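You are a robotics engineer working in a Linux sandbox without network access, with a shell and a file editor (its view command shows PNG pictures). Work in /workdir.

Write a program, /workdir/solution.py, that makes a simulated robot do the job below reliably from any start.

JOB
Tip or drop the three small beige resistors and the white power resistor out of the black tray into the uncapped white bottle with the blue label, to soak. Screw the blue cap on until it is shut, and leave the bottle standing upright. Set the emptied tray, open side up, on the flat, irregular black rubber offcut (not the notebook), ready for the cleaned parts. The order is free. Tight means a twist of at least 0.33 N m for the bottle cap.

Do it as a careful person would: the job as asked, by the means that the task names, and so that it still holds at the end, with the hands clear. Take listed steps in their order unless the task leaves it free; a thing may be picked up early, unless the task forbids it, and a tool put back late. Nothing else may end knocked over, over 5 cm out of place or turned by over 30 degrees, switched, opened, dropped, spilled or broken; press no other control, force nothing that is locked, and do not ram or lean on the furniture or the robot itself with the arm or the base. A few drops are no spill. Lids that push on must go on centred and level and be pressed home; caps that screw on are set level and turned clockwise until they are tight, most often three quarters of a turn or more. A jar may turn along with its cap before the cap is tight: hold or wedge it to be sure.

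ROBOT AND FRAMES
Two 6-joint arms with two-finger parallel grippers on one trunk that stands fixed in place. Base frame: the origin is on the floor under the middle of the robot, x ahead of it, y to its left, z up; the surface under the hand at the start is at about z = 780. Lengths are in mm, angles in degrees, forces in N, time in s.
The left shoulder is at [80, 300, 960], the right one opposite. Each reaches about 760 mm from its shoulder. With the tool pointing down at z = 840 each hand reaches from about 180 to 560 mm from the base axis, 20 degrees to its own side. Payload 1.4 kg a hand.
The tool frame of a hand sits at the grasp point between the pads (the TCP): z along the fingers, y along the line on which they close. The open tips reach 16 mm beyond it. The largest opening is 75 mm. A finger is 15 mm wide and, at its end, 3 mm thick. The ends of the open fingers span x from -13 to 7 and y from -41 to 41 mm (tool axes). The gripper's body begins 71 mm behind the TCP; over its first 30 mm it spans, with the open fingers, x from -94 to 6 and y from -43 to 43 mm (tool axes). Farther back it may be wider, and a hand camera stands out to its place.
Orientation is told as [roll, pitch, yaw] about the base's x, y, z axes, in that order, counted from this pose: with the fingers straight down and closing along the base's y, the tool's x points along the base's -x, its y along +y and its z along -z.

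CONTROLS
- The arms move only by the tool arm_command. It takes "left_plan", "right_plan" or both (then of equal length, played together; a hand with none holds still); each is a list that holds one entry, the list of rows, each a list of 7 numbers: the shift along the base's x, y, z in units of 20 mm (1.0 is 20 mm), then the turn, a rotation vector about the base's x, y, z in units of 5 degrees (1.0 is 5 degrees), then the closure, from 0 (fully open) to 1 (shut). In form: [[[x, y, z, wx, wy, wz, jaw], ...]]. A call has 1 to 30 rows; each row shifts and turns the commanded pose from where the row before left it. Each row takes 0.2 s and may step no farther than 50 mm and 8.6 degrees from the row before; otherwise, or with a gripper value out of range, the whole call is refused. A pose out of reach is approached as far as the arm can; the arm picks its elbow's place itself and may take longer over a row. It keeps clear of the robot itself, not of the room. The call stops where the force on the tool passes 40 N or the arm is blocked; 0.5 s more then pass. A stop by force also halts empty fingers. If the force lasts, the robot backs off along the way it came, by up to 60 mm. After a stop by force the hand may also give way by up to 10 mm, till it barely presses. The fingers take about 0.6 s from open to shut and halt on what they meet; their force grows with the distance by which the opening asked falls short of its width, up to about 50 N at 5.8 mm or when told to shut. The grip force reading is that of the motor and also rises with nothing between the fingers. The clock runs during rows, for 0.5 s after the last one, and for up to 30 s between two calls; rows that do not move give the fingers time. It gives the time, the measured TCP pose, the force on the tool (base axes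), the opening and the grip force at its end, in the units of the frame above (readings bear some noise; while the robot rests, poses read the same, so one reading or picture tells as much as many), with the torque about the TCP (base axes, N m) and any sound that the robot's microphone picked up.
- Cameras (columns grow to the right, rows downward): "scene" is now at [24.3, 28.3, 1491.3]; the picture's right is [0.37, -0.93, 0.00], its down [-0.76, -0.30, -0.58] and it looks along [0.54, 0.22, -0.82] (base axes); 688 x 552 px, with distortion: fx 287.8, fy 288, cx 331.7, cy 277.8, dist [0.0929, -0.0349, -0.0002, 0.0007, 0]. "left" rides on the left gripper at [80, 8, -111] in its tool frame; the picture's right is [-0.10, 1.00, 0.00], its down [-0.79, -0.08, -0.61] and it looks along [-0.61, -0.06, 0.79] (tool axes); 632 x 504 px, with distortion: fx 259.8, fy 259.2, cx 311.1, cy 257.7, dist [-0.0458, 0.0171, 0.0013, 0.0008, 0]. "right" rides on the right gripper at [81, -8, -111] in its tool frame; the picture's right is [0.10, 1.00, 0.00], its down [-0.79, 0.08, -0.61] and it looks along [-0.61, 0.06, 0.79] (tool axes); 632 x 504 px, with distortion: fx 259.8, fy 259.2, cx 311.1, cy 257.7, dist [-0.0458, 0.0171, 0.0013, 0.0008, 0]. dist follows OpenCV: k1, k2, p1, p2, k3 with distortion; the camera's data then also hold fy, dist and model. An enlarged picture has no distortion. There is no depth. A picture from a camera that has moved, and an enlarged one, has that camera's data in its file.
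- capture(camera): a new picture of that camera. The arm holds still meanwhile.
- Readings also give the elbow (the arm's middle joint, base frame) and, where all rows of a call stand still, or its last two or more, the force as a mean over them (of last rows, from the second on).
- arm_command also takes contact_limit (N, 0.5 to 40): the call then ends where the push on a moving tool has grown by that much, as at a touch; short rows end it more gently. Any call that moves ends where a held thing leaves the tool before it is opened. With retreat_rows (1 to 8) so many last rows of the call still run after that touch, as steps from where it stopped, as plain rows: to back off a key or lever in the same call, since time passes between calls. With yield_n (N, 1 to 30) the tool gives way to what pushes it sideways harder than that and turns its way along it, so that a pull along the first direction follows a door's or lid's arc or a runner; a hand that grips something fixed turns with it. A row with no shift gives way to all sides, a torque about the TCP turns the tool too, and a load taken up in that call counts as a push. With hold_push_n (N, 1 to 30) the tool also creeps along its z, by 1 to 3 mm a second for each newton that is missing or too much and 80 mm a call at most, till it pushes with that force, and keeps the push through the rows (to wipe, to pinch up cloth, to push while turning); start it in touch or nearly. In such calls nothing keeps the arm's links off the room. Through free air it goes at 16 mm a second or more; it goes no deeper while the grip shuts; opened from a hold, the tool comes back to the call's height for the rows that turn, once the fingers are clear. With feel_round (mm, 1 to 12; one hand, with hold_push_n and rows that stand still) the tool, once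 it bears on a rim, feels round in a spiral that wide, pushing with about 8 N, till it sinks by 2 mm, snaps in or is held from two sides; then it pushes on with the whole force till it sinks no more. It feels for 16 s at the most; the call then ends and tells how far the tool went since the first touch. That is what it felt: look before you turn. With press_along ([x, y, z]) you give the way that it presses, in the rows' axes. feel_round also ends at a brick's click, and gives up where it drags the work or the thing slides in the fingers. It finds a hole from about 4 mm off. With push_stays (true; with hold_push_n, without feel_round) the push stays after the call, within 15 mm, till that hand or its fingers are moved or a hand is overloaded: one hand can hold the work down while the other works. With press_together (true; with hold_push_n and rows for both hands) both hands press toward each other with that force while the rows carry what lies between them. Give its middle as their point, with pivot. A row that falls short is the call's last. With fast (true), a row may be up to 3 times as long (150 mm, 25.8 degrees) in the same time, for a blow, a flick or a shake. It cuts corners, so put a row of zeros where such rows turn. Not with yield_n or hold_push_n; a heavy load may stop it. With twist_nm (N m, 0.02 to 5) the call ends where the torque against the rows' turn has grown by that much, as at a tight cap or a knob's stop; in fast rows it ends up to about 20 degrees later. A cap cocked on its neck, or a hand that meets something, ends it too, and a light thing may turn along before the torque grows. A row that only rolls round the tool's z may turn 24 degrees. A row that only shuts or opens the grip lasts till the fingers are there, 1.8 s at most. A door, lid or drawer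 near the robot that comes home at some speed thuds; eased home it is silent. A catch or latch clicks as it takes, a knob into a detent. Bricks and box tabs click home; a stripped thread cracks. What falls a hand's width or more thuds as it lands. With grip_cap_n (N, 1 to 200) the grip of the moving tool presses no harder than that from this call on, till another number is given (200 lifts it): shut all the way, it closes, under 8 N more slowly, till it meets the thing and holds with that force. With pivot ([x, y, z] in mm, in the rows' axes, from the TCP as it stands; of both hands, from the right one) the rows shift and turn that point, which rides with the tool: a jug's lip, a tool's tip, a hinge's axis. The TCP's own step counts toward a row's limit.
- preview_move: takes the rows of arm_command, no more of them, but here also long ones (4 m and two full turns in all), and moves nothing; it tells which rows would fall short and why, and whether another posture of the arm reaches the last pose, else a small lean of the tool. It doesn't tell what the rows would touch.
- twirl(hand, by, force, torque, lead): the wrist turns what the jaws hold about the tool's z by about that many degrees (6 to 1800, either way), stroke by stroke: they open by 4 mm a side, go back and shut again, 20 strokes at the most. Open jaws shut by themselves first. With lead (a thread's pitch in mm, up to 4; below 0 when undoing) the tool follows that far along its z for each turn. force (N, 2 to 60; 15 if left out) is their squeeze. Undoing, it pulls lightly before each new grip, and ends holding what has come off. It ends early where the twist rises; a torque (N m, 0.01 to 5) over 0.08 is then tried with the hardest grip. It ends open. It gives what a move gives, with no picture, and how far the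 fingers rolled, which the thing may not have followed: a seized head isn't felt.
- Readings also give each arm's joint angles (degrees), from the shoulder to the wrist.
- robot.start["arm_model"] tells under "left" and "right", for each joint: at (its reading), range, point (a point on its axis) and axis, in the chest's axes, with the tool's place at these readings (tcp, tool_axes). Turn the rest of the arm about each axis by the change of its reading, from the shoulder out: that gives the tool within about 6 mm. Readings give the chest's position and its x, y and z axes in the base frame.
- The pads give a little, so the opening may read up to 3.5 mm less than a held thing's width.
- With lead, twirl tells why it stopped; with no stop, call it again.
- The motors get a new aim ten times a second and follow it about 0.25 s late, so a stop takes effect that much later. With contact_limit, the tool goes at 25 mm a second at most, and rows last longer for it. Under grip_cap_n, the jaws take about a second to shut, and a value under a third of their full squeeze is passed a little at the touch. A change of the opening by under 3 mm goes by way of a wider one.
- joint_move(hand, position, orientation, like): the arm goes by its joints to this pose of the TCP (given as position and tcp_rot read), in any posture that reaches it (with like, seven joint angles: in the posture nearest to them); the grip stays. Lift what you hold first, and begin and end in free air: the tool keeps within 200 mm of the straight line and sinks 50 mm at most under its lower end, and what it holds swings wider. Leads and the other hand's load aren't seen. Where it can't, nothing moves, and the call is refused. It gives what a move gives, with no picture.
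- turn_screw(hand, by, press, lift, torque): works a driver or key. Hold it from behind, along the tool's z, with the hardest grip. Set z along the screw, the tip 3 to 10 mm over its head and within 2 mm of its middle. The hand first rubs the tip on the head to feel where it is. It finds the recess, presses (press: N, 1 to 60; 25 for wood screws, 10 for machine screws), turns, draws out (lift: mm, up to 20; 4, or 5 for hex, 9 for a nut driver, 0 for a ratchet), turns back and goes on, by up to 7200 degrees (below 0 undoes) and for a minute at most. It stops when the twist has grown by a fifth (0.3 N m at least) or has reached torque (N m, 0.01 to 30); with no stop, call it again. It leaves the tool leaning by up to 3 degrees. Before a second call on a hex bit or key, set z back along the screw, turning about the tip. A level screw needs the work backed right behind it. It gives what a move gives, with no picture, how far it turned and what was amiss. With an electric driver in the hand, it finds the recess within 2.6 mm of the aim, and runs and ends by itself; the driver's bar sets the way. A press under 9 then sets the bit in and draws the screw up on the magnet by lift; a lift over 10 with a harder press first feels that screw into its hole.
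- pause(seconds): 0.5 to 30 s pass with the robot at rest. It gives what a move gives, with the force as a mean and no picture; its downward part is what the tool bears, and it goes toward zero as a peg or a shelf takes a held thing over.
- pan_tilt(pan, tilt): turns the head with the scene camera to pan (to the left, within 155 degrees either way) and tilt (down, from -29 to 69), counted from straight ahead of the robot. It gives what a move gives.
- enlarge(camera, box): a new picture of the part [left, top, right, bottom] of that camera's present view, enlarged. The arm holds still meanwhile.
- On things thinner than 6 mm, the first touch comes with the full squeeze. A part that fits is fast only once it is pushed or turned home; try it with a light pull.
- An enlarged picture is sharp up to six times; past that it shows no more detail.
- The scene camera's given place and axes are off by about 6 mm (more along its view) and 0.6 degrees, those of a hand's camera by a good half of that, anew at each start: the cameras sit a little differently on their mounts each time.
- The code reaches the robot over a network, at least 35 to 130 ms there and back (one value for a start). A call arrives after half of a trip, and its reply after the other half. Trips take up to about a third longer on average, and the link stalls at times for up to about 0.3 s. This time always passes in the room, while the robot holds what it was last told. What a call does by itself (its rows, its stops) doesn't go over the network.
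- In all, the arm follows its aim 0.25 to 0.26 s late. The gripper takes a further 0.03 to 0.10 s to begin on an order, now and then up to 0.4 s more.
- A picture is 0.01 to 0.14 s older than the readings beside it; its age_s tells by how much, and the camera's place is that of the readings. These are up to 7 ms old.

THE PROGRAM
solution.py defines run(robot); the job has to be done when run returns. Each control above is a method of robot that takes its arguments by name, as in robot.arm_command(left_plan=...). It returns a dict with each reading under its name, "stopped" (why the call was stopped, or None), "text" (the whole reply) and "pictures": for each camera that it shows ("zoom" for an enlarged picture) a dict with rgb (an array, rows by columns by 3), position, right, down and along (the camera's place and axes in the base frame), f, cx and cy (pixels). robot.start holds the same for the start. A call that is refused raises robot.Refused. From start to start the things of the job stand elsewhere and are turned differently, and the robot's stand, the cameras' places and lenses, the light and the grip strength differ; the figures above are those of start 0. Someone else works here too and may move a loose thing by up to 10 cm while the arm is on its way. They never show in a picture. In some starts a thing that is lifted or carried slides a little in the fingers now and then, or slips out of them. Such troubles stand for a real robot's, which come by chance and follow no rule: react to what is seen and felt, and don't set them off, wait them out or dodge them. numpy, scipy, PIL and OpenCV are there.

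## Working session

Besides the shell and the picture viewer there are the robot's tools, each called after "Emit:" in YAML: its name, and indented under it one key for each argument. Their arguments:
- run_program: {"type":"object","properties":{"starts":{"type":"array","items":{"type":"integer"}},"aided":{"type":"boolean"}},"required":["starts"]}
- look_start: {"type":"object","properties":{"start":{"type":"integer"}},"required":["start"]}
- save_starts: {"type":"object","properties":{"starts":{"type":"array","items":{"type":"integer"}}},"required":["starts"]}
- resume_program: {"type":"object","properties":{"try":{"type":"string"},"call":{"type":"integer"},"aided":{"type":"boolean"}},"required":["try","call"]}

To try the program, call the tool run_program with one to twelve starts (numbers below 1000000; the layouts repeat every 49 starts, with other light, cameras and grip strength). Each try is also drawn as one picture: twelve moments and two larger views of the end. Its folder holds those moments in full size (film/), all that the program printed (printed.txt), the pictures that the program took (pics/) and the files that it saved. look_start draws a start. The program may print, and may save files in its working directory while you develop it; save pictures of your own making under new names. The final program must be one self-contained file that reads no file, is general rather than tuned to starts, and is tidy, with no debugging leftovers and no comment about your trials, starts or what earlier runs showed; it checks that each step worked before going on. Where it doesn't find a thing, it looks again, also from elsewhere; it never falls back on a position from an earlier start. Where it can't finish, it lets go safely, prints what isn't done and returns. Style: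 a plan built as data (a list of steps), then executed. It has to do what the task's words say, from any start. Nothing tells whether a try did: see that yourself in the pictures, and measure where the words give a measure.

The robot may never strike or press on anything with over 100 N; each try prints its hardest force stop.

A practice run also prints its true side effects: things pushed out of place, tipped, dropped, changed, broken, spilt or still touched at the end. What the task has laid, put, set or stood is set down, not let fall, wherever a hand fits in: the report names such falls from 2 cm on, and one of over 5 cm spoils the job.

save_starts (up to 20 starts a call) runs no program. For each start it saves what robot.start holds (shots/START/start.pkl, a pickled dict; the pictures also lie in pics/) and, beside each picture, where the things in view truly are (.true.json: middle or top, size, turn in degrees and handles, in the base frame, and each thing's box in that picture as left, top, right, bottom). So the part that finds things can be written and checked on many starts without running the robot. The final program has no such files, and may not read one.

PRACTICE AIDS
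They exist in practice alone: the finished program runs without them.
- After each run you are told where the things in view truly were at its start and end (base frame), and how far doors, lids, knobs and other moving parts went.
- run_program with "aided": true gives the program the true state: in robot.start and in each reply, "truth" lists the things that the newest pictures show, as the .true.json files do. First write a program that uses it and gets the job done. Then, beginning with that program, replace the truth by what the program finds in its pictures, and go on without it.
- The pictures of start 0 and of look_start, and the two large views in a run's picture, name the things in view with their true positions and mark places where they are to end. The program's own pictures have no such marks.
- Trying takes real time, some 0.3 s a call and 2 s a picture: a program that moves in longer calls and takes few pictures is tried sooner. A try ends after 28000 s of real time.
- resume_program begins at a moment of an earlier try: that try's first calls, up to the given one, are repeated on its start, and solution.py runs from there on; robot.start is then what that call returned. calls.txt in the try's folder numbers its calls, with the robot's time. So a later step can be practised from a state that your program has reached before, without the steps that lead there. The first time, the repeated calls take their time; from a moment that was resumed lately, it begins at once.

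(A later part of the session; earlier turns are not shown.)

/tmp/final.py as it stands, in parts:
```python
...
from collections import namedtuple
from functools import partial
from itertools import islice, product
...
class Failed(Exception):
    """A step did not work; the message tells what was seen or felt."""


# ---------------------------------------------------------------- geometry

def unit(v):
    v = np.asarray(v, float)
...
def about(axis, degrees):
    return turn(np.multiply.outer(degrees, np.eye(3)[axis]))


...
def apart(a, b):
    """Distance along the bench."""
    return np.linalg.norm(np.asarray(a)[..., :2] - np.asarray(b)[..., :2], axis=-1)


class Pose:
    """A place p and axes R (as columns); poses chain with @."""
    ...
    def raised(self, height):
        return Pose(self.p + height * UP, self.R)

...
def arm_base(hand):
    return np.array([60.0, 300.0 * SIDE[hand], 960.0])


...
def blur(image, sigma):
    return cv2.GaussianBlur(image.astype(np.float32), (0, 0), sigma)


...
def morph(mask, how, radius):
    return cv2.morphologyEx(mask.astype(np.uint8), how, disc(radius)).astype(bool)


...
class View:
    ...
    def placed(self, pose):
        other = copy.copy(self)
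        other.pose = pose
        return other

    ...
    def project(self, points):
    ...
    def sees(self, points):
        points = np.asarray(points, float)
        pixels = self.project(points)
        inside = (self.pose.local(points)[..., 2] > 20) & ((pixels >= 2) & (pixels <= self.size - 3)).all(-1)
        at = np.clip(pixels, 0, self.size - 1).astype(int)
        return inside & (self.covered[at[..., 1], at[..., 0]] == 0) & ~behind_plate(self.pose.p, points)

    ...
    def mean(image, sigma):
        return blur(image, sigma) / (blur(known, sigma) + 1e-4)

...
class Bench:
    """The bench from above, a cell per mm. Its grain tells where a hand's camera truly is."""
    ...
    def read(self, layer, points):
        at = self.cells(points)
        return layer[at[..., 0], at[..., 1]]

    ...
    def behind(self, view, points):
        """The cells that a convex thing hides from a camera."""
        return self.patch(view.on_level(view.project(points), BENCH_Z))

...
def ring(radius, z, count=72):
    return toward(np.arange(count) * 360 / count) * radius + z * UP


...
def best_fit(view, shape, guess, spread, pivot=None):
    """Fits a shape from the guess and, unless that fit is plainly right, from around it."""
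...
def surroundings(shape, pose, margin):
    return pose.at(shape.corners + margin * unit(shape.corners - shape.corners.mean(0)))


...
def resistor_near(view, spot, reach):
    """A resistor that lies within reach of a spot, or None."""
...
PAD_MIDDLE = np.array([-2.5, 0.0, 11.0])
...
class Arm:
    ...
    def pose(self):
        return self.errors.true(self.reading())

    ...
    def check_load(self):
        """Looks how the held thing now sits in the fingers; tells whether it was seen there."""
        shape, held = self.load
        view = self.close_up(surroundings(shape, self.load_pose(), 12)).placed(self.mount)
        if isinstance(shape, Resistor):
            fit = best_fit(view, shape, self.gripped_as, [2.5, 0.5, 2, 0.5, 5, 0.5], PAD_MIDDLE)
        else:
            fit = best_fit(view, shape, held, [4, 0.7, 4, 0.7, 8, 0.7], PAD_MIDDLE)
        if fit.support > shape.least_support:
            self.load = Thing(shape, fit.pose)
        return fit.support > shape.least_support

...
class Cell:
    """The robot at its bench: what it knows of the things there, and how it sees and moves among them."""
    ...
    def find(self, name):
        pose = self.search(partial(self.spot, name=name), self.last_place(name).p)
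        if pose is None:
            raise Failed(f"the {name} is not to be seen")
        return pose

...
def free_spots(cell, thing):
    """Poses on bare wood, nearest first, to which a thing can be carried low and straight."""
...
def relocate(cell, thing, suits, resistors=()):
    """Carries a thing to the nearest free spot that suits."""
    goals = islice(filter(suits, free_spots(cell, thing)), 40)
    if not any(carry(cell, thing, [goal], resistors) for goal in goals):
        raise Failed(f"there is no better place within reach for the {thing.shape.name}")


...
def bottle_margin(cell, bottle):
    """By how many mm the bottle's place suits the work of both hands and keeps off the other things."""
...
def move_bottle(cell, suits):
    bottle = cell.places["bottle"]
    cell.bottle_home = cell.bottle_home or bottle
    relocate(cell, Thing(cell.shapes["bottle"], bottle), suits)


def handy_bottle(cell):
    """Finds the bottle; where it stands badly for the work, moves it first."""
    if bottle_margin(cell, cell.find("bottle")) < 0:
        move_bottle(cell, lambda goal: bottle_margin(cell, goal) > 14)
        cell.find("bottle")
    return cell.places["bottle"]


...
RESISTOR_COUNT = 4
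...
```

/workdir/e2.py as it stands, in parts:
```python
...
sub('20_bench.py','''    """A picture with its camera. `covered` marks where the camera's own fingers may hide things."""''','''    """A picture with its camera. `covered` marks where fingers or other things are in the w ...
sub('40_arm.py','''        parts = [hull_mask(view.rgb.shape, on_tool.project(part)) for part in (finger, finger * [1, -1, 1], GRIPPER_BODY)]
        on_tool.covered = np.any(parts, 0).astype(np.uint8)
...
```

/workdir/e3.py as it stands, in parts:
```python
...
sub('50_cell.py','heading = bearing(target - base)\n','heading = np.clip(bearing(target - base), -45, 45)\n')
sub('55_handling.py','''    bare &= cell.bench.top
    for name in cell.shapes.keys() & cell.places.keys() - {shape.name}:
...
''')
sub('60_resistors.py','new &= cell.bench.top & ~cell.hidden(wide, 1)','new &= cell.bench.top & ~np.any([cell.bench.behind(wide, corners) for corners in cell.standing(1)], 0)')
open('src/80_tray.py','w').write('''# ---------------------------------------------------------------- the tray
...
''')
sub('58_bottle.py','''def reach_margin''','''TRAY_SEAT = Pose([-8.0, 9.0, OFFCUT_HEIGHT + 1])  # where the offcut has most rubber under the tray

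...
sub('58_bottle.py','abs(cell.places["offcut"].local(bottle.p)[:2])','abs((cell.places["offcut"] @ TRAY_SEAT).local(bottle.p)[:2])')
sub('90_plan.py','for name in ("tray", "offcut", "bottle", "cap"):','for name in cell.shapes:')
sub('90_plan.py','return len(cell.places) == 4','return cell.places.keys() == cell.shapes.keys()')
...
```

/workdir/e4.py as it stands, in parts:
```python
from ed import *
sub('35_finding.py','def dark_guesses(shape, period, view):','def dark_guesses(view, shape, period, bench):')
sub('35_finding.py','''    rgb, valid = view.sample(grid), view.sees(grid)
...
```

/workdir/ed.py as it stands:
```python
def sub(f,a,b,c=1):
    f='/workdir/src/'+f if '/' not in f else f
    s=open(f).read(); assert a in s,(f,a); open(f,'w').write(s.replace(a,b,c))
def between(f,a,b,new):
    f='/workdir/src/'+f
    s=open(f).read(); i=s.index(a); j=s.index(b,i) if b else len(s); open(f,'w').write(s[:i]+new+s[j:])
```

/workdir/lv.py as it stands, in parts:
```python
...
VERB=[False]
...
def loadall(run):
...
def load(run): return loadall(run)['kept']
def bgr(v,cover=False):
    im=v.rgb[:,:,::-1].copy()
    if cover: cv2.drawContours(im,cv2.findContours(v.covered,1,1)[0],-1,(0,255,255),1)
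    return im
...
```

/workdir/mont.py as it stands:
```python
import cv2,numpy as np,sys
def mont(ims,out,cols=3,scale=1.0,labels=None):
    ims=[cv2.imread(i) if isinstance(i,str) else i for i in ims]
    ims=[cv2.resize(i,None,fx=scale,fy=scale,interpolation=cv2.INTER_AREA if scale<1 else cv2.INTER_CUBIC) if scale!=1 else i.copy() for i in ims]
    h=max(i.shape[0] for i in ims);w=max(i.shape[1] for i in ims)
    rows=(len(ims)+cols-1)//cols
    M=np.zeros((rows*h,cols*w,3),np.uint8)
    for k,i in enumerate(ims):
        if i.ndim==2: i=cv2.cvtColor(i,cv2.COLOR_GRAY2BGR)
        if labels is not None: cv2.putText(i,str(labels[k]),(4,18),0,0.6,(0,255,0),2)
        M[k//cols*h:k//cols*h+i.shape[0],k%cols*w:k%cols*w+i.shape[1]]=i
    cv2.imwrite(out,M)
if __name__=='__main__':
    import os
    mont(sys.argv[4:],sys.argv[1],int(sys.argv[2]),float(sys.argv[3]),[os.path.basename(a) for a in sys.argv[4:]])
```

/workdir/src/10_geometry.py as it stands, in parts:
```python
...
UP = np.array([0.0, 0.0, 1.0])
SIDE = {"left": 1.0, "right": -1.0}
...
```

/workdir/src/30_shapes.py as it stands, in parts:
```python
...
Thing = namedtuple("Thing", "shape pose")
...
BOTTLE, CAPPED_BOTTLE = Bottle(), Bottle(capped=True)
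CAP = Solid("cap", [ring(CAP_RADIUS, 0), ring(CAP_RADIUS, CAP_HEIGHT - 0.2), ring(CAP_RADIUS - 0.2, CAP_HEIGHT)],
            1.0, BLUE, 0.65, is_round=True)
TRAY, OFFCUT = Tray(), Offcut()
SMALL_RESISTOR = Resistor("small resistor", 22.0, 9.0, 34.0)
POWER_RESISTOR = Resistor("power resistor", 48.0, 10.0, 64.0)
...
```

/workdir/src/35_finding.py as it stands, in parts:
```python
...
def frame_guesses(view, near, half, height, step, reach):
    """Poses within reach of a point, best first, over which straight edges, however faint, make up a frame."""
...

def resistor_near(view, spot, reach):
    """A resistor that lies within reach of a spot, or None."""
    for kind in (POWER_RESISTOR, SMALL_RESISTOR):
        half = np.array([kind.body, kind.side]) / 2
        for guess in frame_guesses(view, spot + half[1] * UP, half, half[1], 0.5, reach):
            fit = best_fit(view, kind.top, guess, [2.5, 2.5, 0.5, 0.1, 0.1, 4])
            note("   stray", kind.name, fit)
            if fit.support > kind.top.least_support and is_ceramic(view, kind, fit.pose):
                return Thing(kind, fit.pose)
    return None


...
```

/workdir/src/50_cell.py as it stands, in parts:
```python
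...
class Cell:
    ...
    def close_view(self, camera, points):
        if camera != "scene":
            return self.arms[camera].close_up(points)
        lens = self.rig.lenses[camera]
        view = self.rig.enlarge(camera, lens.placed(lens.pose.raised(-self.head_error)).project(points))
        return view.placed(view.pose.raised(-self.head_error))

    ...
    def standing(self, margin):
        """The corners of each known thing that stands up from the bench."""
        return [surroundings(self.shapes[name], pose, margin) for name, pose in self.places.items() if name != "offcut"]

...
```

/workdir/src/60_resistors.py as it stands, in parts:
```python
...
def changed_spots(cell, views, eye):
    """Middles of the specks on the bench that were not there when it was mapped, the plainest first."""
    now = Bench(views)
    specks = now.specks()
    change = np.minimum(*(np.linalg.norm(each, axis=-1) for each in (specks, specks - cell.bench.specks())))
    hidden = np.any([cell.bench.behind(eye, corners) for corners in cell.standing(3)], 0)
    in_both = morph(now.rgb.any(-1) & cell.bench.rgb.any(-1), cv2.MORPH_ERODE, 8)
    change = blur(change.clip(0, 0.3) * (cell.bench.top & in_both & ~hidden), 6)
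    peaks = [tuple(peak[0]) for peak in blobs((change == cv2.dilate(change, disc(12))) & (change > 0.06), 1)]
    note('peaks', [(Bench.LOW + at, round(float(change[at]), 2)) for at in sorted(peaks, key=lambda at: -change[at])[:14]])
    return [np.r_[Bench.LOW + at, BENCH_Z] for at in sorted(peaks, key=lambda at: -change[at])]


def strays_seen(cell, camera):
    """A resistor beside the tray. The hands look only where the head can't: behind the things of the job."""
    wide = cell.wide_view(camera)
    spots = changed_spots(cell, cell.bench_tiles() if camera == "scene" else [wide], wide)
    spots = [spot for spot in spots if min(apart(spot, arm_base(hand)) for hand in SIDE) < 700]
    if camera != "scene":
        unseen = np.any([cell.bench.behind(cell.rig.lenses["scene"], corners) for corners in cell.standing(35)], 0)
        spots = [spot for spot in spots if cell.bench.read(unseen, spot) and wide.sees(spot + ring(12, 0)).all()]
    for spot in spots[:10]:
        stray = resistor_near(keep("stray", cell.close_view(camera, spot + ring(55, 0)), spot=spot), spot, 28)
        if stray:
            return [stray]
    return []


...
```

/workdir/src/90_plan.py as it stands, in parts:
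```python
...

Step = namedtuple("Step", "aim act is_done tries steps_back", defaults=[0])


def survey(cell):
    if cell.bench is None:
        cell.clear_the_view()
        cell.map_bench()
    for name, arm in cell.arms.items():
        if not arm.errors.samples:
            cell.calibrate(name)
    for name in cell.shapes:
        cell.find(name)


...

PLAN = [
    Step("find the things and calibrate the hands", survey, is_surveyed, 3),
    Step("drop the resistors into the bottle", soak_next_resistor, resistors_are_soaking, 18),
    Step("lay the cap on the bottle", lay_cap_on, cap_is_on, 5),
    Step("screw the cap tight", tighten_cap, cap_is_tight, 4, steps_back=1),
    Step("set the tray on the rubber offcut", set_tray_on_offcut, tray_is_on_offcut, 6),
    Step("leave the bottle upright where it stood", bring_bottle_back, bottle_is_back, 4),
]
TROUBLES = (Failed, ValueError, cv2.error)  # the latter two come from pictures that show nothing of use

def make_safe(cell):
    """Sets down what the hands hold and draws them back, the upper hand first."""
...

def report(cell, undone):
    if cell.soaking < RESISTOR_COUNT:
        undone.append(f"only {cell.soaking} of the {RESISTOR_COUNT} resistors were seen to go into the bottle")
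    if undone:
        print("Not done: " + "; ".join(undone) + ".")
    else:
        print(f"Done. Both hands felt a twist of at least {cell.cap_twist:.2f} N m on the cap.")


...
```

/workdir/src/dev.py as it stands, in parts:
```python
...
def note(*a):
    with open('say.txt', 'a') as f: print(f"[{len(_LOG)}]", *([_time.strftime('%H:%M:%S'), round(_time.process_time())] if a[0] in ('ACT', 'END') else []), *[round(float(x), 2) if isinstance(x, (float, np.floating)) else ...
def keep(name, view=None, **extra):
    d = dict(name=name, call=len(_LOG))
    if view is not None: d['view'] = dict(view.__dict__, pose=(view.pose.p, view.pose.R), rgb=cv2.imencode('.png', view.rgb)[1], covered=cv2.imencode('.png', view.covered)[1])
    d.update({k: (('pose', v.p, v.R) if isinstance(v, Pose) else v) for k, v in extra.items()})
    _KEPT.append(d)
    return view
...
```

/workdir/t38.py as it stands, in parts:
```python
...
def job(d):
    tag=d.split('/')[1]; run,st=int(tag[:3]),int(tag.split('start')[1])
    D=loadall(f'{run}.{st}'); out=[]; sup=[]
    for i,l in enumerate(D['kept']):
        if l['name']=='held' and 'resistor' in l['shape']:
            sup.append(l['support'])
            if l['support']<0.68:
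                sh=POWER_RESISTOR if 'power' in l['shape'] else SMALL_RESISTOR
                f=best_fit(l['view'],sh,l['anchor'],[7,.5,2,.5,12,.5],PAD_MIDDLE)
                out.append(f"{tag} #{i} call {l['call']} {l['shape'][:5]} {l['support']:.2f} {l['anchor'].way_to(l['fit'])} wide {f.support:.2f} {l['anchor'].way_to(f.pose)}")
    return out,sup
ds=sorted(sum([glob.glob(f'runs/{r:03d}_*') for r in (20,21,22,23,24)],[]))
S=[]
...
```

```bash
cd /workdir && cat > e5.py <<'EOF'
from ed import *
sub('40_arm.py','''            fit = best_fit(view, shape, self.gripped_as, [2.5, 0.5, 2, 0.5, 5, 0.5], PAD_MIDDLE)
''','''            fit = best_fit(view, shape, self.gripped_as, [2.5, 0.5, 2, 0.5, 5, 0.5], PAD_MIDDLE)
            if fit.support < 0.7:
                slid = best_fit(view, shape, self.gripped_as, [7, 0.5, 2, 0.5, 12, 0.5], PAD_MIDDLE)
                if slid.support > max(fit.support + 0.12, shape.least_support):
                    fit, self.gripped_as = slid, slid.pose
''')
sub('10_geometry.py','''    """A step did not work; the message tells what was seen or felt."""
''','''    """A step did not work; the message tells what was seen or felt."""


class NoPlace(Failed):
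    """There is nowhere to move a thing to, and it was left alone."""
''')
sub('10_geometry.py','from functools import partial','from contextlib import suppress\nfrom functools import partial')
sub('55_handling.py','raise Failed(f"there is no better place','raise NoPlace(f"there is no better place')
sub('58_bottle.py','''    """Finds the bottle; where it stands badly for the work, moves it first."""
    if bottle_margin(cell, cell.find("bottle")) < 0:
        move_bottle(cell, lambda goal: bottle_margin(cell, goal) > 14)
        cell.find("bottle")
''','''    """Finds the bottle; where it stands badly for the work and there is a better place, moves it first."""
    if bottle_margin(cell, cell.find("bottle")) < 0:
        with suppress(NoPlace):
            move_bottle(cell, lambda goal: bottle_margin(cell, goal) > 14)
            cell.find("bottle")
''')
between('90_plan.py','Step = namedtuple','def survey','''Step = namedtuple("Step", "aim act is_done tries needs steps_back", defaults=[None, 0])


''')
between('90_plan.py','PLAN = [','TROUBLES =','''PLAN = [
    Step("find the things and calibrate the hands", survey, is_surveyed, tries=3),
    Step("drop the resistors into the bottle", soak_next_resistor, resistors_are_soaking, tries=18, needs=is_surveyed),
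    Step("lay the cap on the bottle", lay_cap_on, cap_is_on, tries=5, needs=resistors_are_soaking),
    Step("screw the cap tight", tighten_cap, cap_is_tight, tries=4, needs=cap_is_on, steps_back=1),
    Step("set the tray on the offcut", set_tray_on_offcut, tray_is_on_offcut, tries=6, needs=resistors_are_soaking),
    Step("leave the bottle upright where it stood", bring_bottle_back, bottle_is_back, tries=4, needs=is_surveyed),
]
''')
between('90_plan.py','def report',None,'''def report(cell, given_up):
    undone = [step.aim for step in given_up]
    if cell.soaking < RESISTOR_COUNT:
        undone.append(f"only {cell.soaking} of the {RESISTOR_COUNT} resistors were seen to go into the bottle")
    if undone:
        print("Not done: " + "; ".join(undone) + ".")
    else:
        print(f"Done. Both hands felt a twist of at least {cell.cap_twist:.2f} N m on the cap.")


def run(robot):
    """Checks and acts in turn till a step is seen to be done; one that is given up takes those along that need it."""
    cell, tries_left, given_up, at = Cell(robot), [step.tries for step in PLAN], [], 0
    while at < len(PLAN):
        step, steps_back = PLAN[at], 0
        if tries_left[at] < 0 or any(step.needs is each.is_done for each in given_up):
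            given_up.append(step)
            at += 1
            continue
        try:
            if step.is_done(cell):
                at += 1
                continue
            if tries_left[at]:
                note("ACT", step.aim)
                step.act(cell)
                cell.setbacks = 0
        except TROUBLES as why:
            print(f"Trying to {step.aim}: {why}.")
            note("FAILED", why)
            make_safe(cell)
            cell.setbacks += 1
            steps_back = step.steps_back
        tries_left[at] -= 1
        at -= steps_back
    report(cell, given_up)
''')
EOF
python e5.py && ./b.sh && python strip.py /tmp/final.py && python lint.py /tmp/final.py; grep -n "FAILED\|LOOSE\|peaks\|CARRY" runs/024_start217/say.txt | cut -c1-260 | head -30; echo; grep -n "FAILED\|found\|CARRY" runs/024_start207/say.txt | cut -c1-200 | tail -20
```

```text
2072 lines; longest 120 ; over 120: 0
unused def run 2049
unused local edges eye 615
undefined set()
50:[67] LOOSE [array([ 540.2, -248.5,  788.9]), array([ 538.1, -198.4,  788.6]), array([ 539.1, -223.4,  788.5]), array([ 541.2, -273.5,  788.4])] 0
81:[96] FAILED the power resistor is not seen between the fingers
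97:[110] LOOSE [array([ 547.5, -245.6,  789. ]), array([ 540.7, -224.1,  788.6]), array([ 543.1, -278.5,  788.4]), array([ 539.7, -202.2,  788.6])] 0
124:[135] FAILED the right hand was stopped: forced drop
132:[142] LOOSE [array([ 547.6, -250.7,  789. ]), array([ 539.8, -206.5,  788.6]), array([ 540.7, -228.4,  788.5])] 0
205:[203] LOOSE [array([ 548.6, -253.7,  789. ]), array([ 541.9, -231.6,  788.6])] 1
256:[247] LOOSE [array([ 548.8, -253.7,  789. ])] 2
308:[301] peaks [(array([ 355, -812]), 0.21), (array([ 910, -287]), 0.19), (array([888, 408]), 0.16), (array([ 895, -373]), 0.15), (array([866, 282]), 0.14), (array([ 580, -176]), 0.13), (array([ 510, -178]), 0.13), (array([ 747, -595]), 0.08), (array([353, 11
332:[309] peaks [(array([ 782, -472]), 0.29), (array([ 771, -263]), 0.29), (array([777,  51]), 0.29), (array([756,  80]), 0.29), (array([705,  68]), 0.29), (array([ 748, -219]), 0.26), (array([ 717, -184]), 0.26), (array([725, 176]), 0.26), (array([ 854, -400]
364:[319] peaks [(array([ 778, -237]), 0.29), (array([789, -55]), 0.28), (array([ 869, -339]), 0.27), (array([729,  35]), 0.27), (array([783,  61]), 0.27), (array([ 858, -394]), 0.27), (array([ 894, -339]), 0.27), (array([ 862, -305]), 0.27), (array([ 892, -30
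380:[325] peaks [(array([783,  81]), 0.29), (array([703,  66]), 0.29), (array([793,  49]), 0.29), (array([720,  27]), 0.29), (array([728, 173]), 0.29), (array([748,   7]), 0.27), (array([766, 172]), 0.27), (array([843, 329]), 0.26), (array([461, -18]), 0.26), 
409:[336] peaks [(array([ 781, -198]), 0.29), (array([734, -30]), 0.27), (array([794, -37]), 0.26), (array([512,  47]), 0.25), (array([742, -12]), 0.25), (array([765,  64]), 0.24), (array([697, 426]), 0.24), (array([874, 105]), 0.24), (array([804,  83]), 0.23)
433:[344] peaks [(array([761, 198]), 0.27), (array([726,   2]), 0.27), (array([723, -25]), 0.27), (array([836, 387]), 0.27), (array([842, 360]), 0.27), (array([715,  28]), 0.27), (array([785,  87]), 0.27), (array([507,  50]), 0.26), (array([761, -43]), 0.26), 
441:[348] peaks [(array([ 807, -223]), 0.3), (array([802, -48]), 0.29), (array([854, 347]), 0.28), (array([ 882, -326]), 0.28), (array([754, -40]), 0.27), (array([ 841, -293]), 0.27), (array([852, 368]), 0.26), (array([710, -12]), 0.26), (array([ 873, -294]), 
459:[354] LOOSE [] 3
630:[524] CARRY tray right <[50.5 39.5 22. ] x[1.0, -0.0, 0.0] z[0.0, 0.0, -1.0]> <[445.2  32.3 783.6] x[-1.0, 0.0, 0.0] z[0.0, 0.0, 1.0]>
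655:[545] FAILED the right hand was stopped: stopped in row 11 (right hand): the held thing left the tool; the commanded pose is now the measured one
667:[555] CARRY tray right <[29.8 39.5 22.8] x[0.97, -0.0, -0.26] z[-0.26, 0.0, -0.97]> <[445.3  32.2 783.6] x[-1.0, 0.0, 0.0] z[0.0, 0.0, 1.0]>

257:[254] found cap <[520.5 209.4 779.7] x[1.0, -0.0, -0.0] z[0.0, 0.0, 1.0]>
259:[256] found bottle <[361.  195.6 780. ] x[1.0, 0.0, 0.0] z[0.0, 0.0, 1.0]>
280:[273] FAILED the left hand was stopped: forced drop
283:[278] found bottle <[361.  195.6 780. ] x[1.0, 0.0, 0.0] z[0.0, 0.0, 1.0]>
291:[283] found cap <[438.8 186.1 779.8] x[1.0, -0.0, -0.0] z[0.0, 0.0, 1.0]>
293:[285] found bottle <[361.  195.6 780. ] x[1.0, 0.0, 0.0] z[0.0, 0.0, 1.0]>
294:[286] FAILED there is no better place within reach for the bottle
296:[288] found bottle <[361.  195.6 780. ] x[1.0, 0.0, 0.0] z[0.0, 0.0, 1.0]>
303:[292] found cap <[438.8 186.1 779.8] x[1.0, 0.0, -0.0] z[0.0, -0.0, 1.0]>
305:[294] found bottle <[361.  195.6 780. ] x[1.0, 0.0, 0.0] z[0.0, 0.0, 1.0]>
306:[295] FAILED there is no better place within reach for the bottle
308:[297] found bottle <[361.  195.6 780. ] x[1.0, 0.0, 0.0] z[0.0, 0.0, 1.0]>
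315:[301] found cap <[438.8 186.1 779.8] x[1.0, 0.0, -0.0] z[0.0, -0.0, 1.0]>
317:[303] found bottle <[361.  195.6 780. ] x[1.0, 0.0, 0.0] z[0.0, 0.0, 1.0]>
318:[304] FAILED there is no better place within reach for the bottle
320:[306] found bottle <[361.  195.6 780. ] x[1.0, 0.0, 0.0] z[0.0, 0.0, 1.0]>
327:[310] found cap <[438.8 186.1 779.8] x[1.0, -0.0, -0.0] z[0.0, 0.0, 1.0]>
329:[312] found bottle <[361.  195.6 780. ] x[1.0, 0.0, 0.0] z[0.0, 0.0, 1.0]>
330:[313] FAILED there is no better place within reach for the bottle
332:[315] found bottle <[361.  195.6 780. ] x[1.0, 0.0, 0.0] z[0.0, 0.0, 1.0]>
```

```bash
cd /workdir && cat > t39.py <<'EOF'
from lv import *
D=loadall('24.207'); L=D['kept']
tiles=[l['view'] for l in L if l['name']=='map'][:7]
g=[l for l in L if l['name']=='ground'][0]['view']
err=tiles[0].pose.p[2]-g.pose.p[2]
B=Bench([t.placed(t.pose.raised(-err)) for t in tiles])
class C: pass
cell=C(); cell.bench=B; cell.close_view=lambda *a:g
cell.shapes={"tray": TRAY, "bottle": BOTTLE, "cap": CAP, "offcut": OFFCUT}
cell.places={}
for l in L:
    if l['call']>286: break
    if l['name'] in cell.shapes and l.get('camera')=='scene' and l['support']>cell.shapes[l['name']].least_support: cell.places[l['name']]=l['fit']
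print(cell.places)
cell.bottle_home=pose=cell.places['bottle']; shape=BOTTLE
spots=list(free_spots(cell,Thing(BOTTLE,pose)))
print(len(spots))
im=B.rgb[:,:,::-1].copy()
bare = morph(Bench([g]).wood, cv2.MORPH_CLOSE, 3) | cell.bench.behind(g, surroundings(shape, pose, 14)); bare&=B.top
cv2.drawContours(im,cv2.findContours(bare.astype(np.uint8),1,1)[0],-1,(0,255,255),1)
for s in spots:
    m=bottle_margin(cell,s); cv2.circle(im,tuple((s.p[:2]-B.LOW)[::-1].astype(int).tolist()),2,(0,200,0) if m>14 else (0,0,255),-1)
for n,p in cell.places.items(): cv2.circle(im,tuple((p.p[:2]-B.LOW)[::-1].astype(int).tolist()),5,(255,0,0),-1)
cv2.imwrite('v/free.png',im[::-1,::-1][:, 50:1450])
EOF
python t39.py
```

```text
{'tray': <[ 410.  -122.   779.9] x[-0.88, 0.47, -0.0] z[-0.0, 0.0, 1.0]>, 'bottle': <[356.6 193.  788.4] x[1.0, -0.0, 0.0] z[-0.0, -0.0, 1.0]>, 'cap': <[438.8 186.1 779.8] x[1.0, -0.0, -0.0] z[0.0, 0.0, 1.0]>, 'offcut': <[453.9  49.1 780.1] x[1.0, -0.01, -0.0] z[0.0, 0.0, 1.0]>}
207
```

View /workdir/v/free.png

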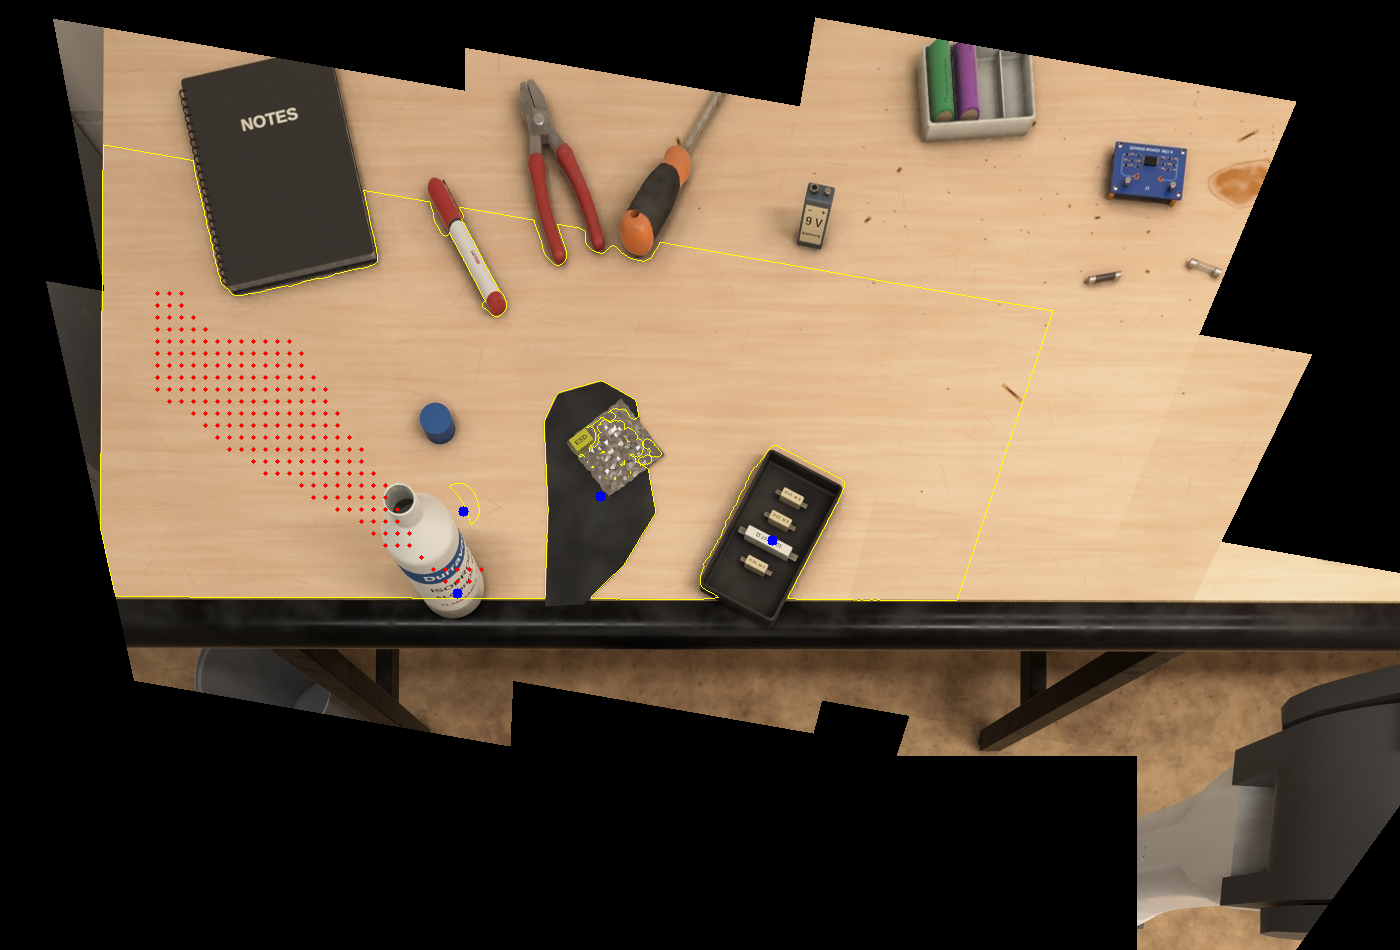

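```bash
cd /workdir && python - <<'EOF'
from ed import *
sub('60_resistors.py','(cell.bench.top & in_both & ~hidden)','(cell.bench.near_top & in_both & ~hidden)')
EOF
cat > t40.py <<'EOF'
from lv import *
import glob
from multiprocessing import Pool
class C: pass
def job(d):
    tag=d.split('/')[1]; run,st=int(tag[:3]),int(tag.split('start')[1])
    D=loadall(f'{run}.{st}'); L=D['kept']
    M=[l for l in L if l['name']=='map']
    if len(M)<14: return tag+' -'
    tiles=[l['view'] for l in M]
    err=tiles[0].pose.p[2]-tiles[7].pose.p[2]
    cell=C(); cell.bench=B=Bench([t.placed(t.pose.raised(-err)) for t in tiles[:7]])
    cell.shapes={"tray": TRAY, "bottle": BOTTLE, "cap": CAP, "offcut": OFFCUT}; cell.places={}
    for l in L:
        if l['call']>M[7]['call']: break
        if l['name'] in cell.shapes and l.get('camera')=='scene' and l['support']>cell.shapes[l['name']].least_support: cell.places[l['name']]=l['fit']
    cell.standing=lambda m:Cell.standing(cell,m)
    spots=changed_spots(cell,tiles[7:14],tiles[7])
    spots=[s for s in spots if min(apart(s, arm_base(hand)) for hand in SIDE) < 700]
    out=[]
    for s in spots[:10]:
        if B.read(B.top,s): out.append('.'); continue
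        vs=[v for v in tiles[7:14] if v.sees(s+ring(25,0)).all()]
        r=vs and resistor_near(vs[0],s,28)
        out.append(f"{s[:2]}{r or ''}")
    return tag+' '+' '.join(out)
ds=sorted(sum([glob.glob(f'runs/{r:03d}_*') for r in (20,21,22,23,24)],[]))
with Pool(4) as p:
    for o in p.imap(job,ds): print(o)
EOF
time python t40.py; python - <<'EOF'
import pickle
D=pickle.load(open('/workdir/runs/024_start217/log.pkl','rb'))
for n,kw,r in D['log'][290:300]:
    t=[(t['name'],t['centre'],t['yaw'],t['tilt']) for t in r.get('truth',[]) if 'resistor' in t['name']]
    if t: print(t)
EOF
```

```text
020_start10 [ 187. -575.] . . . [ 263. -724.] . . [ 318. -790.] . .
020_start11 [356. -57.] . [ 343. -832.]
020_start13 . . . . . [ 349. -850.] . . . .
020_start14 [ 589. -639.] . [ 393. -590.] [ 400. -567.] [405. 344.] [404. 201.] [401.  90.] [407. 497.] . [404. 276.]
020_start15 
020_start16 . . [ 342. -850.] [351. 514.]
020_start2 . . . . .
020_start3 . [ 593. -634.] . . . [ 553. -625.] [ 565. -636.] [ 463. -590.] .
020_start30 . . . [ 392. -587.] [ 586. -634.] . . . . .
020_start7 . . . . . . . [345. 519.] . .
020_start8 . . . . . . . . . .
020_start9 . . . [347. 517.] . .
021_start66 [ 404. -569.] [406. 536.] . . . [528. 564.] [ 394. -598.]
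021_start67 . . . . . . . . . .
021_start68 [ 152. -603.] . . [ 219. -769.] . . . [ 218. -738.] . [540. -29.]
021_start70 . . . .
021_start71 [ 394. -587.] . [395. 536.] . [ 558. -632.]
021_start74 . . . [455. 542.] . [ 290. -509.] . [ 285. -735.] . .
021_start76 . . . . . .
021_start77 . . . . . [ 348. -846.] [ 342. -541.] [ 352. -819.] [341. 520.]
021_start78 . . . . .
021_start81 . .
021_start85 . . [ 285. -746.] . [ 302. -850.] [ 290. -814.] . [ 290. -517.]
021_start86 [284. 119.] . . . [ 279. -827.] [381. 527.] [ 280. -798.] [282. 502.] [ 285. -503.]
022_start102 . . . [350. 518.] . . . . . [ 349. -535.]
022_start103 [ 393. -582.] [385. 528.] .
022_start104 . . [242. 157.] [238. 210.] [ 220. -409.] . . [ 223. -279.] [ 335. -782.] [ 235. -307.]
022_start118 [ 211. -749.] . . . [ 135. -594.] [ 272. -186.] [ 352. -823.] . . .
022_start121 . [ 191. -598.] [ 261. -730.] . . [ 307. -788.] . .
022_start122 . . . [357. 527.] [ 354. -825.] . [ 353. -552.] [335. 522.] .
022_start129 . . [ 395. -576.] . . . . . . [389. 240.]
022_start131 . . . . . [353. 526.] . [ 344. -543.] . [ 347. -192.]
022_start132 . . . . . [ 323. -533.] [ 328. -317.]
022_start133 . . . . . . . . . .
022_start136 . . . . . . . . . .
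022_start99 . . . [ 243. -760.] . . [ 162. -641.] . . .
023_start147 . . . . [ 342. -536.] .
023_start148 [ 253. -789.] . [ 178. -615.] . . . . [495.   2.] [ 179. -658.] .
023_start150 . [ 593. -643.] . [ 557. -623.] . [ 469. -592.] . . .
023_start154 . . . . . . . . [ 342. -542.]
023_start157 . . . [ 368. -754.] . . [ 364. -777.] . . .
023_start159 . . . . .
023_start161 . . .
023_start166 . . . [541. -18.] [ 241. -746.] . . . . .
023_start173 . . . . [344. 524.] . [ 338. -545.] [ 341. -193.]
023_start177 . . .
023_start178 . . . .
023_start181 . . . . . . . . [ 333. -537.]
024_start198 [288. 212.] . . . . [ 319. -850.] . . .
024_start203 . . . [ 339. -189.] . [341. 343.] . [ 334. -537.] [ 338. -270.] .
024_start205 . . . [347. 523.]
024_start206 [ 167. -585.] . . . . [ 232. -737.] [ 366. -757.] . . .
024_start207 . [348. -62.] [330. -97.]
024_start210 [ 397. -571.] . . . . . [ 382. -662.] [390. 332.] [391.  77.] [378. 530.]
024_start211 [ 403. -569.] . . .
024_start212 . . . . [ 347. -540.]
024_start213 . . [ 398. -573.] [409. 537.] [533. 565.] [ 387. -629.]
024_start217 [339. 106.] . . . [ 339. -203.]
024_start226 . . [ 395. -568.] [ 585. -642.] . . . . .
024_start228 . . . . . . .
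[('small resistor', [416.0, 241.0, 788.0], -91.0, 0), ('small resistor', [400.0, 235.0, 788.0], -37.0, 90), ('small resistor', [338.0, 106.0, 784.0], -149.0, 0), ('power resistor', [407.0, 233.0, 810.0], 78.0, 146)]
[('small resistor', [416.0, 241.0, 788.0], -91.0, 0), ('small resistor', [400.0, 235.0, 788.0], -37.0, 90), ('small resistor', [338.0, 106.0, 784.0], -149.0, 0), ('power resistor', [407.0, 233.0, 810.0], 78.0, 146)]
[('small resistor', [416.0, 241.0, 788.0], -91.0, 0), ('small resistor', [400.0, 235.0, 788.0], -37.0, 90), ('small resistor', [338.0, 106.0, 784.0], -149.0, 0), ('power resistor', [407.0, 233.0, 810.0], 78.0, 146)]
[('small resistor', [416.0, 241.0, 788.0], -91.0, 0), ('small resistor', [400.0, 235.0, 788.0], -37.0, 90), ('small resistor', [338.0, 106.0, 784.0], -149.0, 0), ('power resistor', [407.0, 233.0, 810.0], 78.0, 146)]
[('small resistor', [416.0, 241.0, 788.0], -91.0, 0), ('small resistor', [400.0, 235.0, 788.0], -37.0, 90), ('small resistor', [338.0, 106.0, 784.0], -149.0, 0), ('power resistor', [407.0, 233.0, 810.0], 78.0, 146)]
[('small resistor', [416.0, 241.0, 788.0], -91.0, 0), ('small resistor', [400.0, 235.0, 788.0], -37.0, 90), ('small resistor', [338.0, 106.0, 784.0], -149.0, 0), ('power resistor', [407.0, 233.0, 810.0], 78.0, 146)]
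[('small resistor', [416.0, 241.0, 788.0], -91.0, 0), ('small resistor', [400.0, 235.0, 788.0], -37.0, 90), ('small resistor', [338.0, 106.0, 784.0], -149.0, 0), ('power resistor', [407.0, 233.0, 810.0], 78.0, 146)]
[('small resistor', [416.0, 241.0, 788.0], -91.0, 0), ('small resistor', [400.0, 235.0, 788.0], -37.0, 90), ('small resistor', [338.0, 106.0, 784.0], -149.0, 0), ('power resistor', [407.0, 233.0, 810.0], 78.0, 146)]
[('small resistor', [416.0, 241.0, 788.0], -91.0, 0), ('small resistor', [400.0, 235.0, 788.0], -37.0, 90), ('small resistor', [338.0, 106.0, 784.0], -149.0, 0), ('power resistor', [407.0, 233.0, 810.0], 78.0, 146)]
[('small resistor', [416.0, 241.0, 788.0], -91.0, 0), ('small resistor', [400.0, 235.0, 788.0], -37.0, 90), ('small resistor', [338.0, 106.0, 784.0], -149.0, 0), ('power resistor', [407.0, 233.0, 810.0], 78.0, 146)]
real	3m16.080s
user	6m15.554s
sys	0m4.745s
```

```bash
cd /workdir && cat > t41.py <<'EOF'
from lv import *
D=loadall('24.217'); L=D['kept']
tiles=[l['view'] for l in L if l['name']=='map']
s=np.array([339,106,780.]); VERB[0]=True; ims=[]
for v in tiles[7:14]:
    if v.sees(s+ring(25,0)).all():
        print(resistor_near(v,s,28)); p=v.project(s).astype(int); ims.append(cv2.resize(bgr(v)[max(p[1]-60,0):p[1]+60,max(p[0]-60,0):p[0]+60],(480,480)))
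        print(best_fit(v,SMALL_RESISTOR,Pose([338,106,784.5],about(2,31)),[2.5,2.5,.5,.1,.1,4]))
cv2.imwrite('v/strip.png',np.hstack(ims))
EOF
python t41.py; grep -n "class Resistor" -A42 src/30_shapes.py
```

```text
   stray power resistor Fit(pose=<[336.5  99.8 785. ] x[-0.24, 0.97, 0.0] z[-0.0, -0.0, 1.0]>, support=np.float64(0.35))
   stray power resistor Fit(pose=<[341.  100.2 785. ] x[0.01, 1.0, -0.0] z[-0.0, 0.0, 1.0]>, support=np.float64(0.5251798561151079))
   stray small resistor Fit(pose=<[333.6 104.6 784.5] x[0.98, 0.2, -0.0] z[0.0, 0.0, 1.0]>, support=np.float64(0.5))
   stray small resistor Fit(pose=<[333.3 105.1 784.5] x[0.96, 0.29, -0.0] z[0.0, 0.0, 1.0]>, support=np.float64(0.5285714285714286))
None
Fit(pose=<[337.7 108.7 784.5] x[0.86, 0.52, -0.0] z[-0.0, 0.0, 1.0]>, support=np.float64(0.9846153846153847))
77:class Resistor(Solid):
78-    """A square ceramic body along x with a flat tab at each end; the origin is its middle."""
79-
80-    def __init__(self, name, body, side, length):
81-        self.body, self.side, self.length = body, side, length
82-        ends = [rounded_box(side / 2 - inset, side / 2 - inset, sign * (body / 2 - 0.7 + inset), 0.8 - inset)
83-                for sign in (-1, 1) for inset in (0.1, 0.6)]
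84-        super().__init__(name, [end[:, [2, 0, 1]] for end in ends], 0.8, ANY, 0.6)
85-        self.top = Solid(name, [rounded_box(*(np.array([body, side, side]) / 2 - 0.2), 0.6)], 0.8, ANY, 0.88)
86-
87-    def edges(self, eye):
88-        edges = super().edges(eye)
89-        on_end = abs(edges.points[:, 0]) > self.body / 2 - 0.7
90-        return only(edges, ~(on_end & (abs(edges.points[:, 1:]).min(1) < 2.0)))
91-
92-
93-class Tray(Solid):
94-    """Long along x. The inner edge of its rim shows even where it lies on something black."""
95-
96-    def __init__(self):
97-        profile = [(1.25, 0.0), (0.0, 2.25), (0.0, 15.0), (1.0, TRAY_HEIGHT)]
98-        corners = [rounded_box(*(TRAY_HALF - inset), z, 5.65 - inset) for inset, z in profile]
99-        super().__init__("tray", corners, 2.5, ANY, 0.63)
100-        self.rim = silhouette(rounded_box(*(TRAY_HALF - 2.6), TRAY_HEIGHT - 0.4, 3.0), 1e4 * UP, 4.0, ANY)
101-
102-    def edges(self, eye):
103-        return joined([super().edges(eye), self.rim])
104-
105-
106-class Offcut(Solid):
107-    """A flat sheet, long along x."""
108-
109-    OUTLINE = [(112.9, -0.5), (99.9, 43.3), (71.6, 56.0), (-16.4, 51.0), (-112.9, 53.8),
110-               (-110.4, 15.3), (-70.6, -25.0), (-18.4, -56.0), (94.1, -34.8)]
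111-
112-    def __init__(self):
113-        super().__init__("offcut", [[x, y, OFFCUT_HEIGHT] for x, y in self.OUTLINE], 4.0, DARK, 0.55)
114-
115-    def edges(self, eye):
116-        return loop_edges(self.corners, self.corners, self.corners.mean(0), self.spacing, self.colour)
117-
118-
119-class Bottle:
```

View /workdir/v/strip.png

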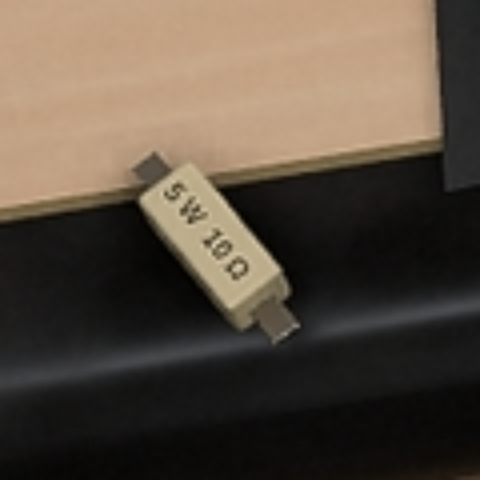

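```bash
cd /workdir && cat > t41.py <<'EOF'
from lv import *
D=loadall('24.217'); L=D['kept']
tiles=[l['view'] for l in L if l['name']=='map']
s=np.array([339,106,780.]); VERB[0]=True; ims=[]
for v in tiles[7:14]:
    if v.sees(s+ring(25,0)).all():
        for r in (3,4,5): t=time.time(); print(r,resistor_near(v,s,r),time.time()-t)
        print(best_fit(v,SMALL_RESISTOR.top,Pose([338,106,784.5],about(2,31)),[2.5,2.5,.5,.1,.1,4]))
        for yaw in range(0,180,20):
            t=time.time(); f=best_fit(v,SMALL_RESISTOR,Pose(s+4.5*UP,about(2,yaw)),[3,3,.5,.1,.1,7]); print(yaw,f,round(time.time()-t,2))
EOF
python t41.py
```

```text
   stray power resistor Fit(pose=<[339.9 105.4 785. ] x[0.07, 1.0, -0.0] z[0.0, 0.0, 1.0]>, support=np.float64(0.427536231884058))
   stray power resistor Fit(pose=<[335.9 104.1 785. ] x[-0.29, 0.96, 0.0] z[-0.0, -0.0, 1.0]>, support=np.float64(0.2785714285714286))
   stray small resistor Fit(pose=<[337.4 108.8 784.5] x[0.78, 0.63, 0.0] z[-0.0, -0.0, 1.0]>, support=np.float64(0.5571428571428572))
   stray small resistor Fit(pose=<[337.3 108.8 784.5] x[0.82, 0.57, 0.0] z[-0.0, -0.0, 1.0]>, support=np.float64(0.8714285714285714))
3 None 2.108055591583252
   stray power resistor Fit(pose=<[336.2 104.2 785. ] x[-0.35, 0.94, 0.0] z[0.0, -0.0, 1.0]>, support=np.float64(0.24285714285714285))
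   stray power resistor Fit(pose=<[337.9 104.7 785. ] x[-0.21, 0.98, 0.0] z[0.0, -0.0, 1.0]>, support=np.float64(0.2785714285714286))
   stray small resistor Fit(pose=<[337.4 108.  784.5] x[0.97, 0.23, 0.0] z[-0.0, 0.0, 1.0]>, support=np.float64(0.5))
   stray small resistor Fit(pose=<[337.3 108.8 784.5] x[0.86, 0.51, 0.0] z[-0.0, -0.0, 1.0]>, support=np.float64(1.0))
   ceramic [0.95 1.03 1.01] [0.96 1.04 1.02] [0.96 1.05 1.02]
4 Thing(shape=<lv.Resistor object at 0x7f2b1119f4d0>, pose=<[337.3 108.8 784.5] x[0.86, 0.51, 0.0] z[-0.0, -0.0, 1.0]>) 1.784841537475586
   stray power resistor Fit(pose=<[335.7 103.9 785. ] x[-0.28, 0.96, 0.0] z[-0.0, -0.0, 1.0]>, support=np.float64(0.29285714285714287))
   stray power resistor Fit(pose=<[335.9 104.  785. ] x[-0.33, 0.94, 0.0] z[0.0, -0.0, 1.0]>, support=np.float64(0.2571428571428571))
   stray small resistor Fit(pose=<[336.1 105.1 784.5] x[0.98, 0.21, -0.0] z[0.0, 0.0, 1.0]>, support=np.float64(0.4857142857142857))
   stray small resistor Fit(pose=<[337.9 106.8 784.5] x[0.96, 0.27, 0.0] z[-0.0, 0.0, 1.0]>, support=np.float64(0.5285714285714286))
5 None 2.1732687950134277
Fit(pose=<[337.3 108.8 784.5] x[0.85, 0.52, 0.0] z[-0.0, 0.0, 1.0]>, support=np.float64(1.0))
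0 Fit(pose=<[336.3 105.1 784.5] x[1.0, 0.07, 0.0] z[-0.0, 0.0, 1.0]>, support=np.float64(0.4461538461538462)) 0.36
20 Fit(pose=<[337.7 108.7 784.5] x[0.86, 0.5, -0.0] z[-0.0, 0.0, 1.0]>, support=np.float64(0.9538461538461539)) 0.16
40 Fit(pose=<[337.7 108.7 784.5] x[0.84, 0.53, -0.0] z[-0.0, 0.0, 1.0]>, support=np.float64(0.9846153846153847)) 0.16
60 Fit(pose=<[339.1 107.1 784.5] x[0.54, 0.84, 0.0] z[0.0, -0.0, 1.0]>, support=np.float64(0.4090909090909091)) 0.36
80 Fit(pose=<[340.7 106.7 784.5] x[0.13, 0.99, -0.0] z[-0.0, 0.0, 1.0]>, support=np.float64(0.4411764705882353)) 0.37
100 Fit(pose=<[339.1 105.2 784.5] x[-0.16, 0.99, 0.0] z[0.0, -0.0, 1.0]>, support=np.float64(0.5441176470588235)) 0.37
120 Fit(pose=<[342.5 105.7 784.5] x[-0.47, 0.88, 0.0] z[0.0, -0.0, 1.0]>, support=np.float64(0.4264705882352941)) 0.38
140 Fit(pose=<[339.6 106.9 784.5] x[-0.75, 0.66, 0.0] z[0.0, -0.0, 1.0]>, support=np.float64(0.47761194029850745)) 0.37
160 Fit(pose=<[338.3 106.3 784.5] x[-0.94, 0.34, -0.0] z[-0.0, 0.0, 1.0]>, support=np.float64(0.46153846153846156)) 0.34
```

```bash
cd /workdir && python - <<'EOF'
from ed import *
sub('60_resistors.py','''    change = blur(change.clip(0, 0.3) * (cell.bench.near_top & in_both & ~hidden), 6)
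''','''    weight = np.mean([cell.bench.top, cell.bench.near_top], 0) * (in_both & ~hidden)
    change = blur(change.clip(0, 0.3) * weight, 6)
''')
sub('60_resistors.py','''    for spot in spots[:10]:
        stray = resistor_near(keep("stray", cell.close_view(camera, spot + ring(55, 0)), spot=spot), spot, 28)
''','''    yaws = range(0, 180, 20) if camera == "scene" and cell.soaking < RESISTOR_COUNT else ()
    for spot in spots[:10]:
        stray = resistor_near(keep("stray", cell.close_view(camera, spot + ring(55, 0)), spot=spot), spot, 28, yaws)
''')
sub('35_finding.py','''def resistor_near(view, spot, reach):
    """A resistor that lies within reach of a spot, or None."""
    for kind in (POWER_RESISTOR, SMALL_RESISTOR):
        half = np.array([kind.body, kind.side]) / 2
        for guess in frame_guesses(view, spot + half[1] * UP, half, half[1], 0.5, reach):
''','''def resistor_near(view, spot, reach, yaws):
    """A resistor that lies within reach of a spot, or None; on the spot itself, these yaws are tried as well."""
    for kind in (POWER_RESISTOR, SMALL_RESISTOR):
        half, middle = np.array([kind.body, kind.side]) / 2, spot + kind.side / 2 * UP
        on_the_spot = [Pose(middle, about(2, yaw)) for yaw in yaws]
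        for guess in frame_guesses(view, middle, half, half[1], 0.5, reach) + on_the_spot:
''')
sub('/workdir/t40.py','resistor_near(vs[0],s,28)','resistor_near(vs[0],s,28,range(0,180,20))')
EOF
time python t40.py | grep '\['; grep -n "resistor_near" src/*.py
```

```text
020_start10 . . . . . . . . [ 263. -724.] .
020_start30 . . . . . . [ 586. -632.] [ 392. -587.] . .
021_start66 . . . [ 408. -567.] [407. 537.]
021_start68 . . . . . . [ 219. -769.] . .
021_start71 [ 394. -577.] . . .
021_start85 . . . [ 285. -746.] .
021_start86 . . . [284. 119.]
022_start102 . . . . . . . . [351. 519.]
022_start104 . . . . . . . . [239. 210.] .
022_start118 . . . . [ 211. -749.] . . . . .
022_start121 . . . . . [ 261. -730.] .
022_start129 . . . . . . . . [ 397. -572.]
023_start148 . . . . . . [ 253. -789.] . . .
023_start150 . . . . . . . [ 593. -643.]
023_start166 . . . . . . . [542. -21.] . .
024_start213 . . [ 401. -570.] [410. 538.]
024_start217 . [345. 118.] . .
024_start226 . . . . [ 586. -641.] [ 396. -566.] . . .
src/35_finding.py:79:def resistor_near(view, spot, reach, yaws):
src/60_resistors.py:31:        stray = resistor_near(keep("stray", cell.close_view(camera, spot + ring(55, 0)), spot=spot), spot, 28, yaws)
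real	2m15.698s
user	4m15.384s
sys	0m5.604s
```

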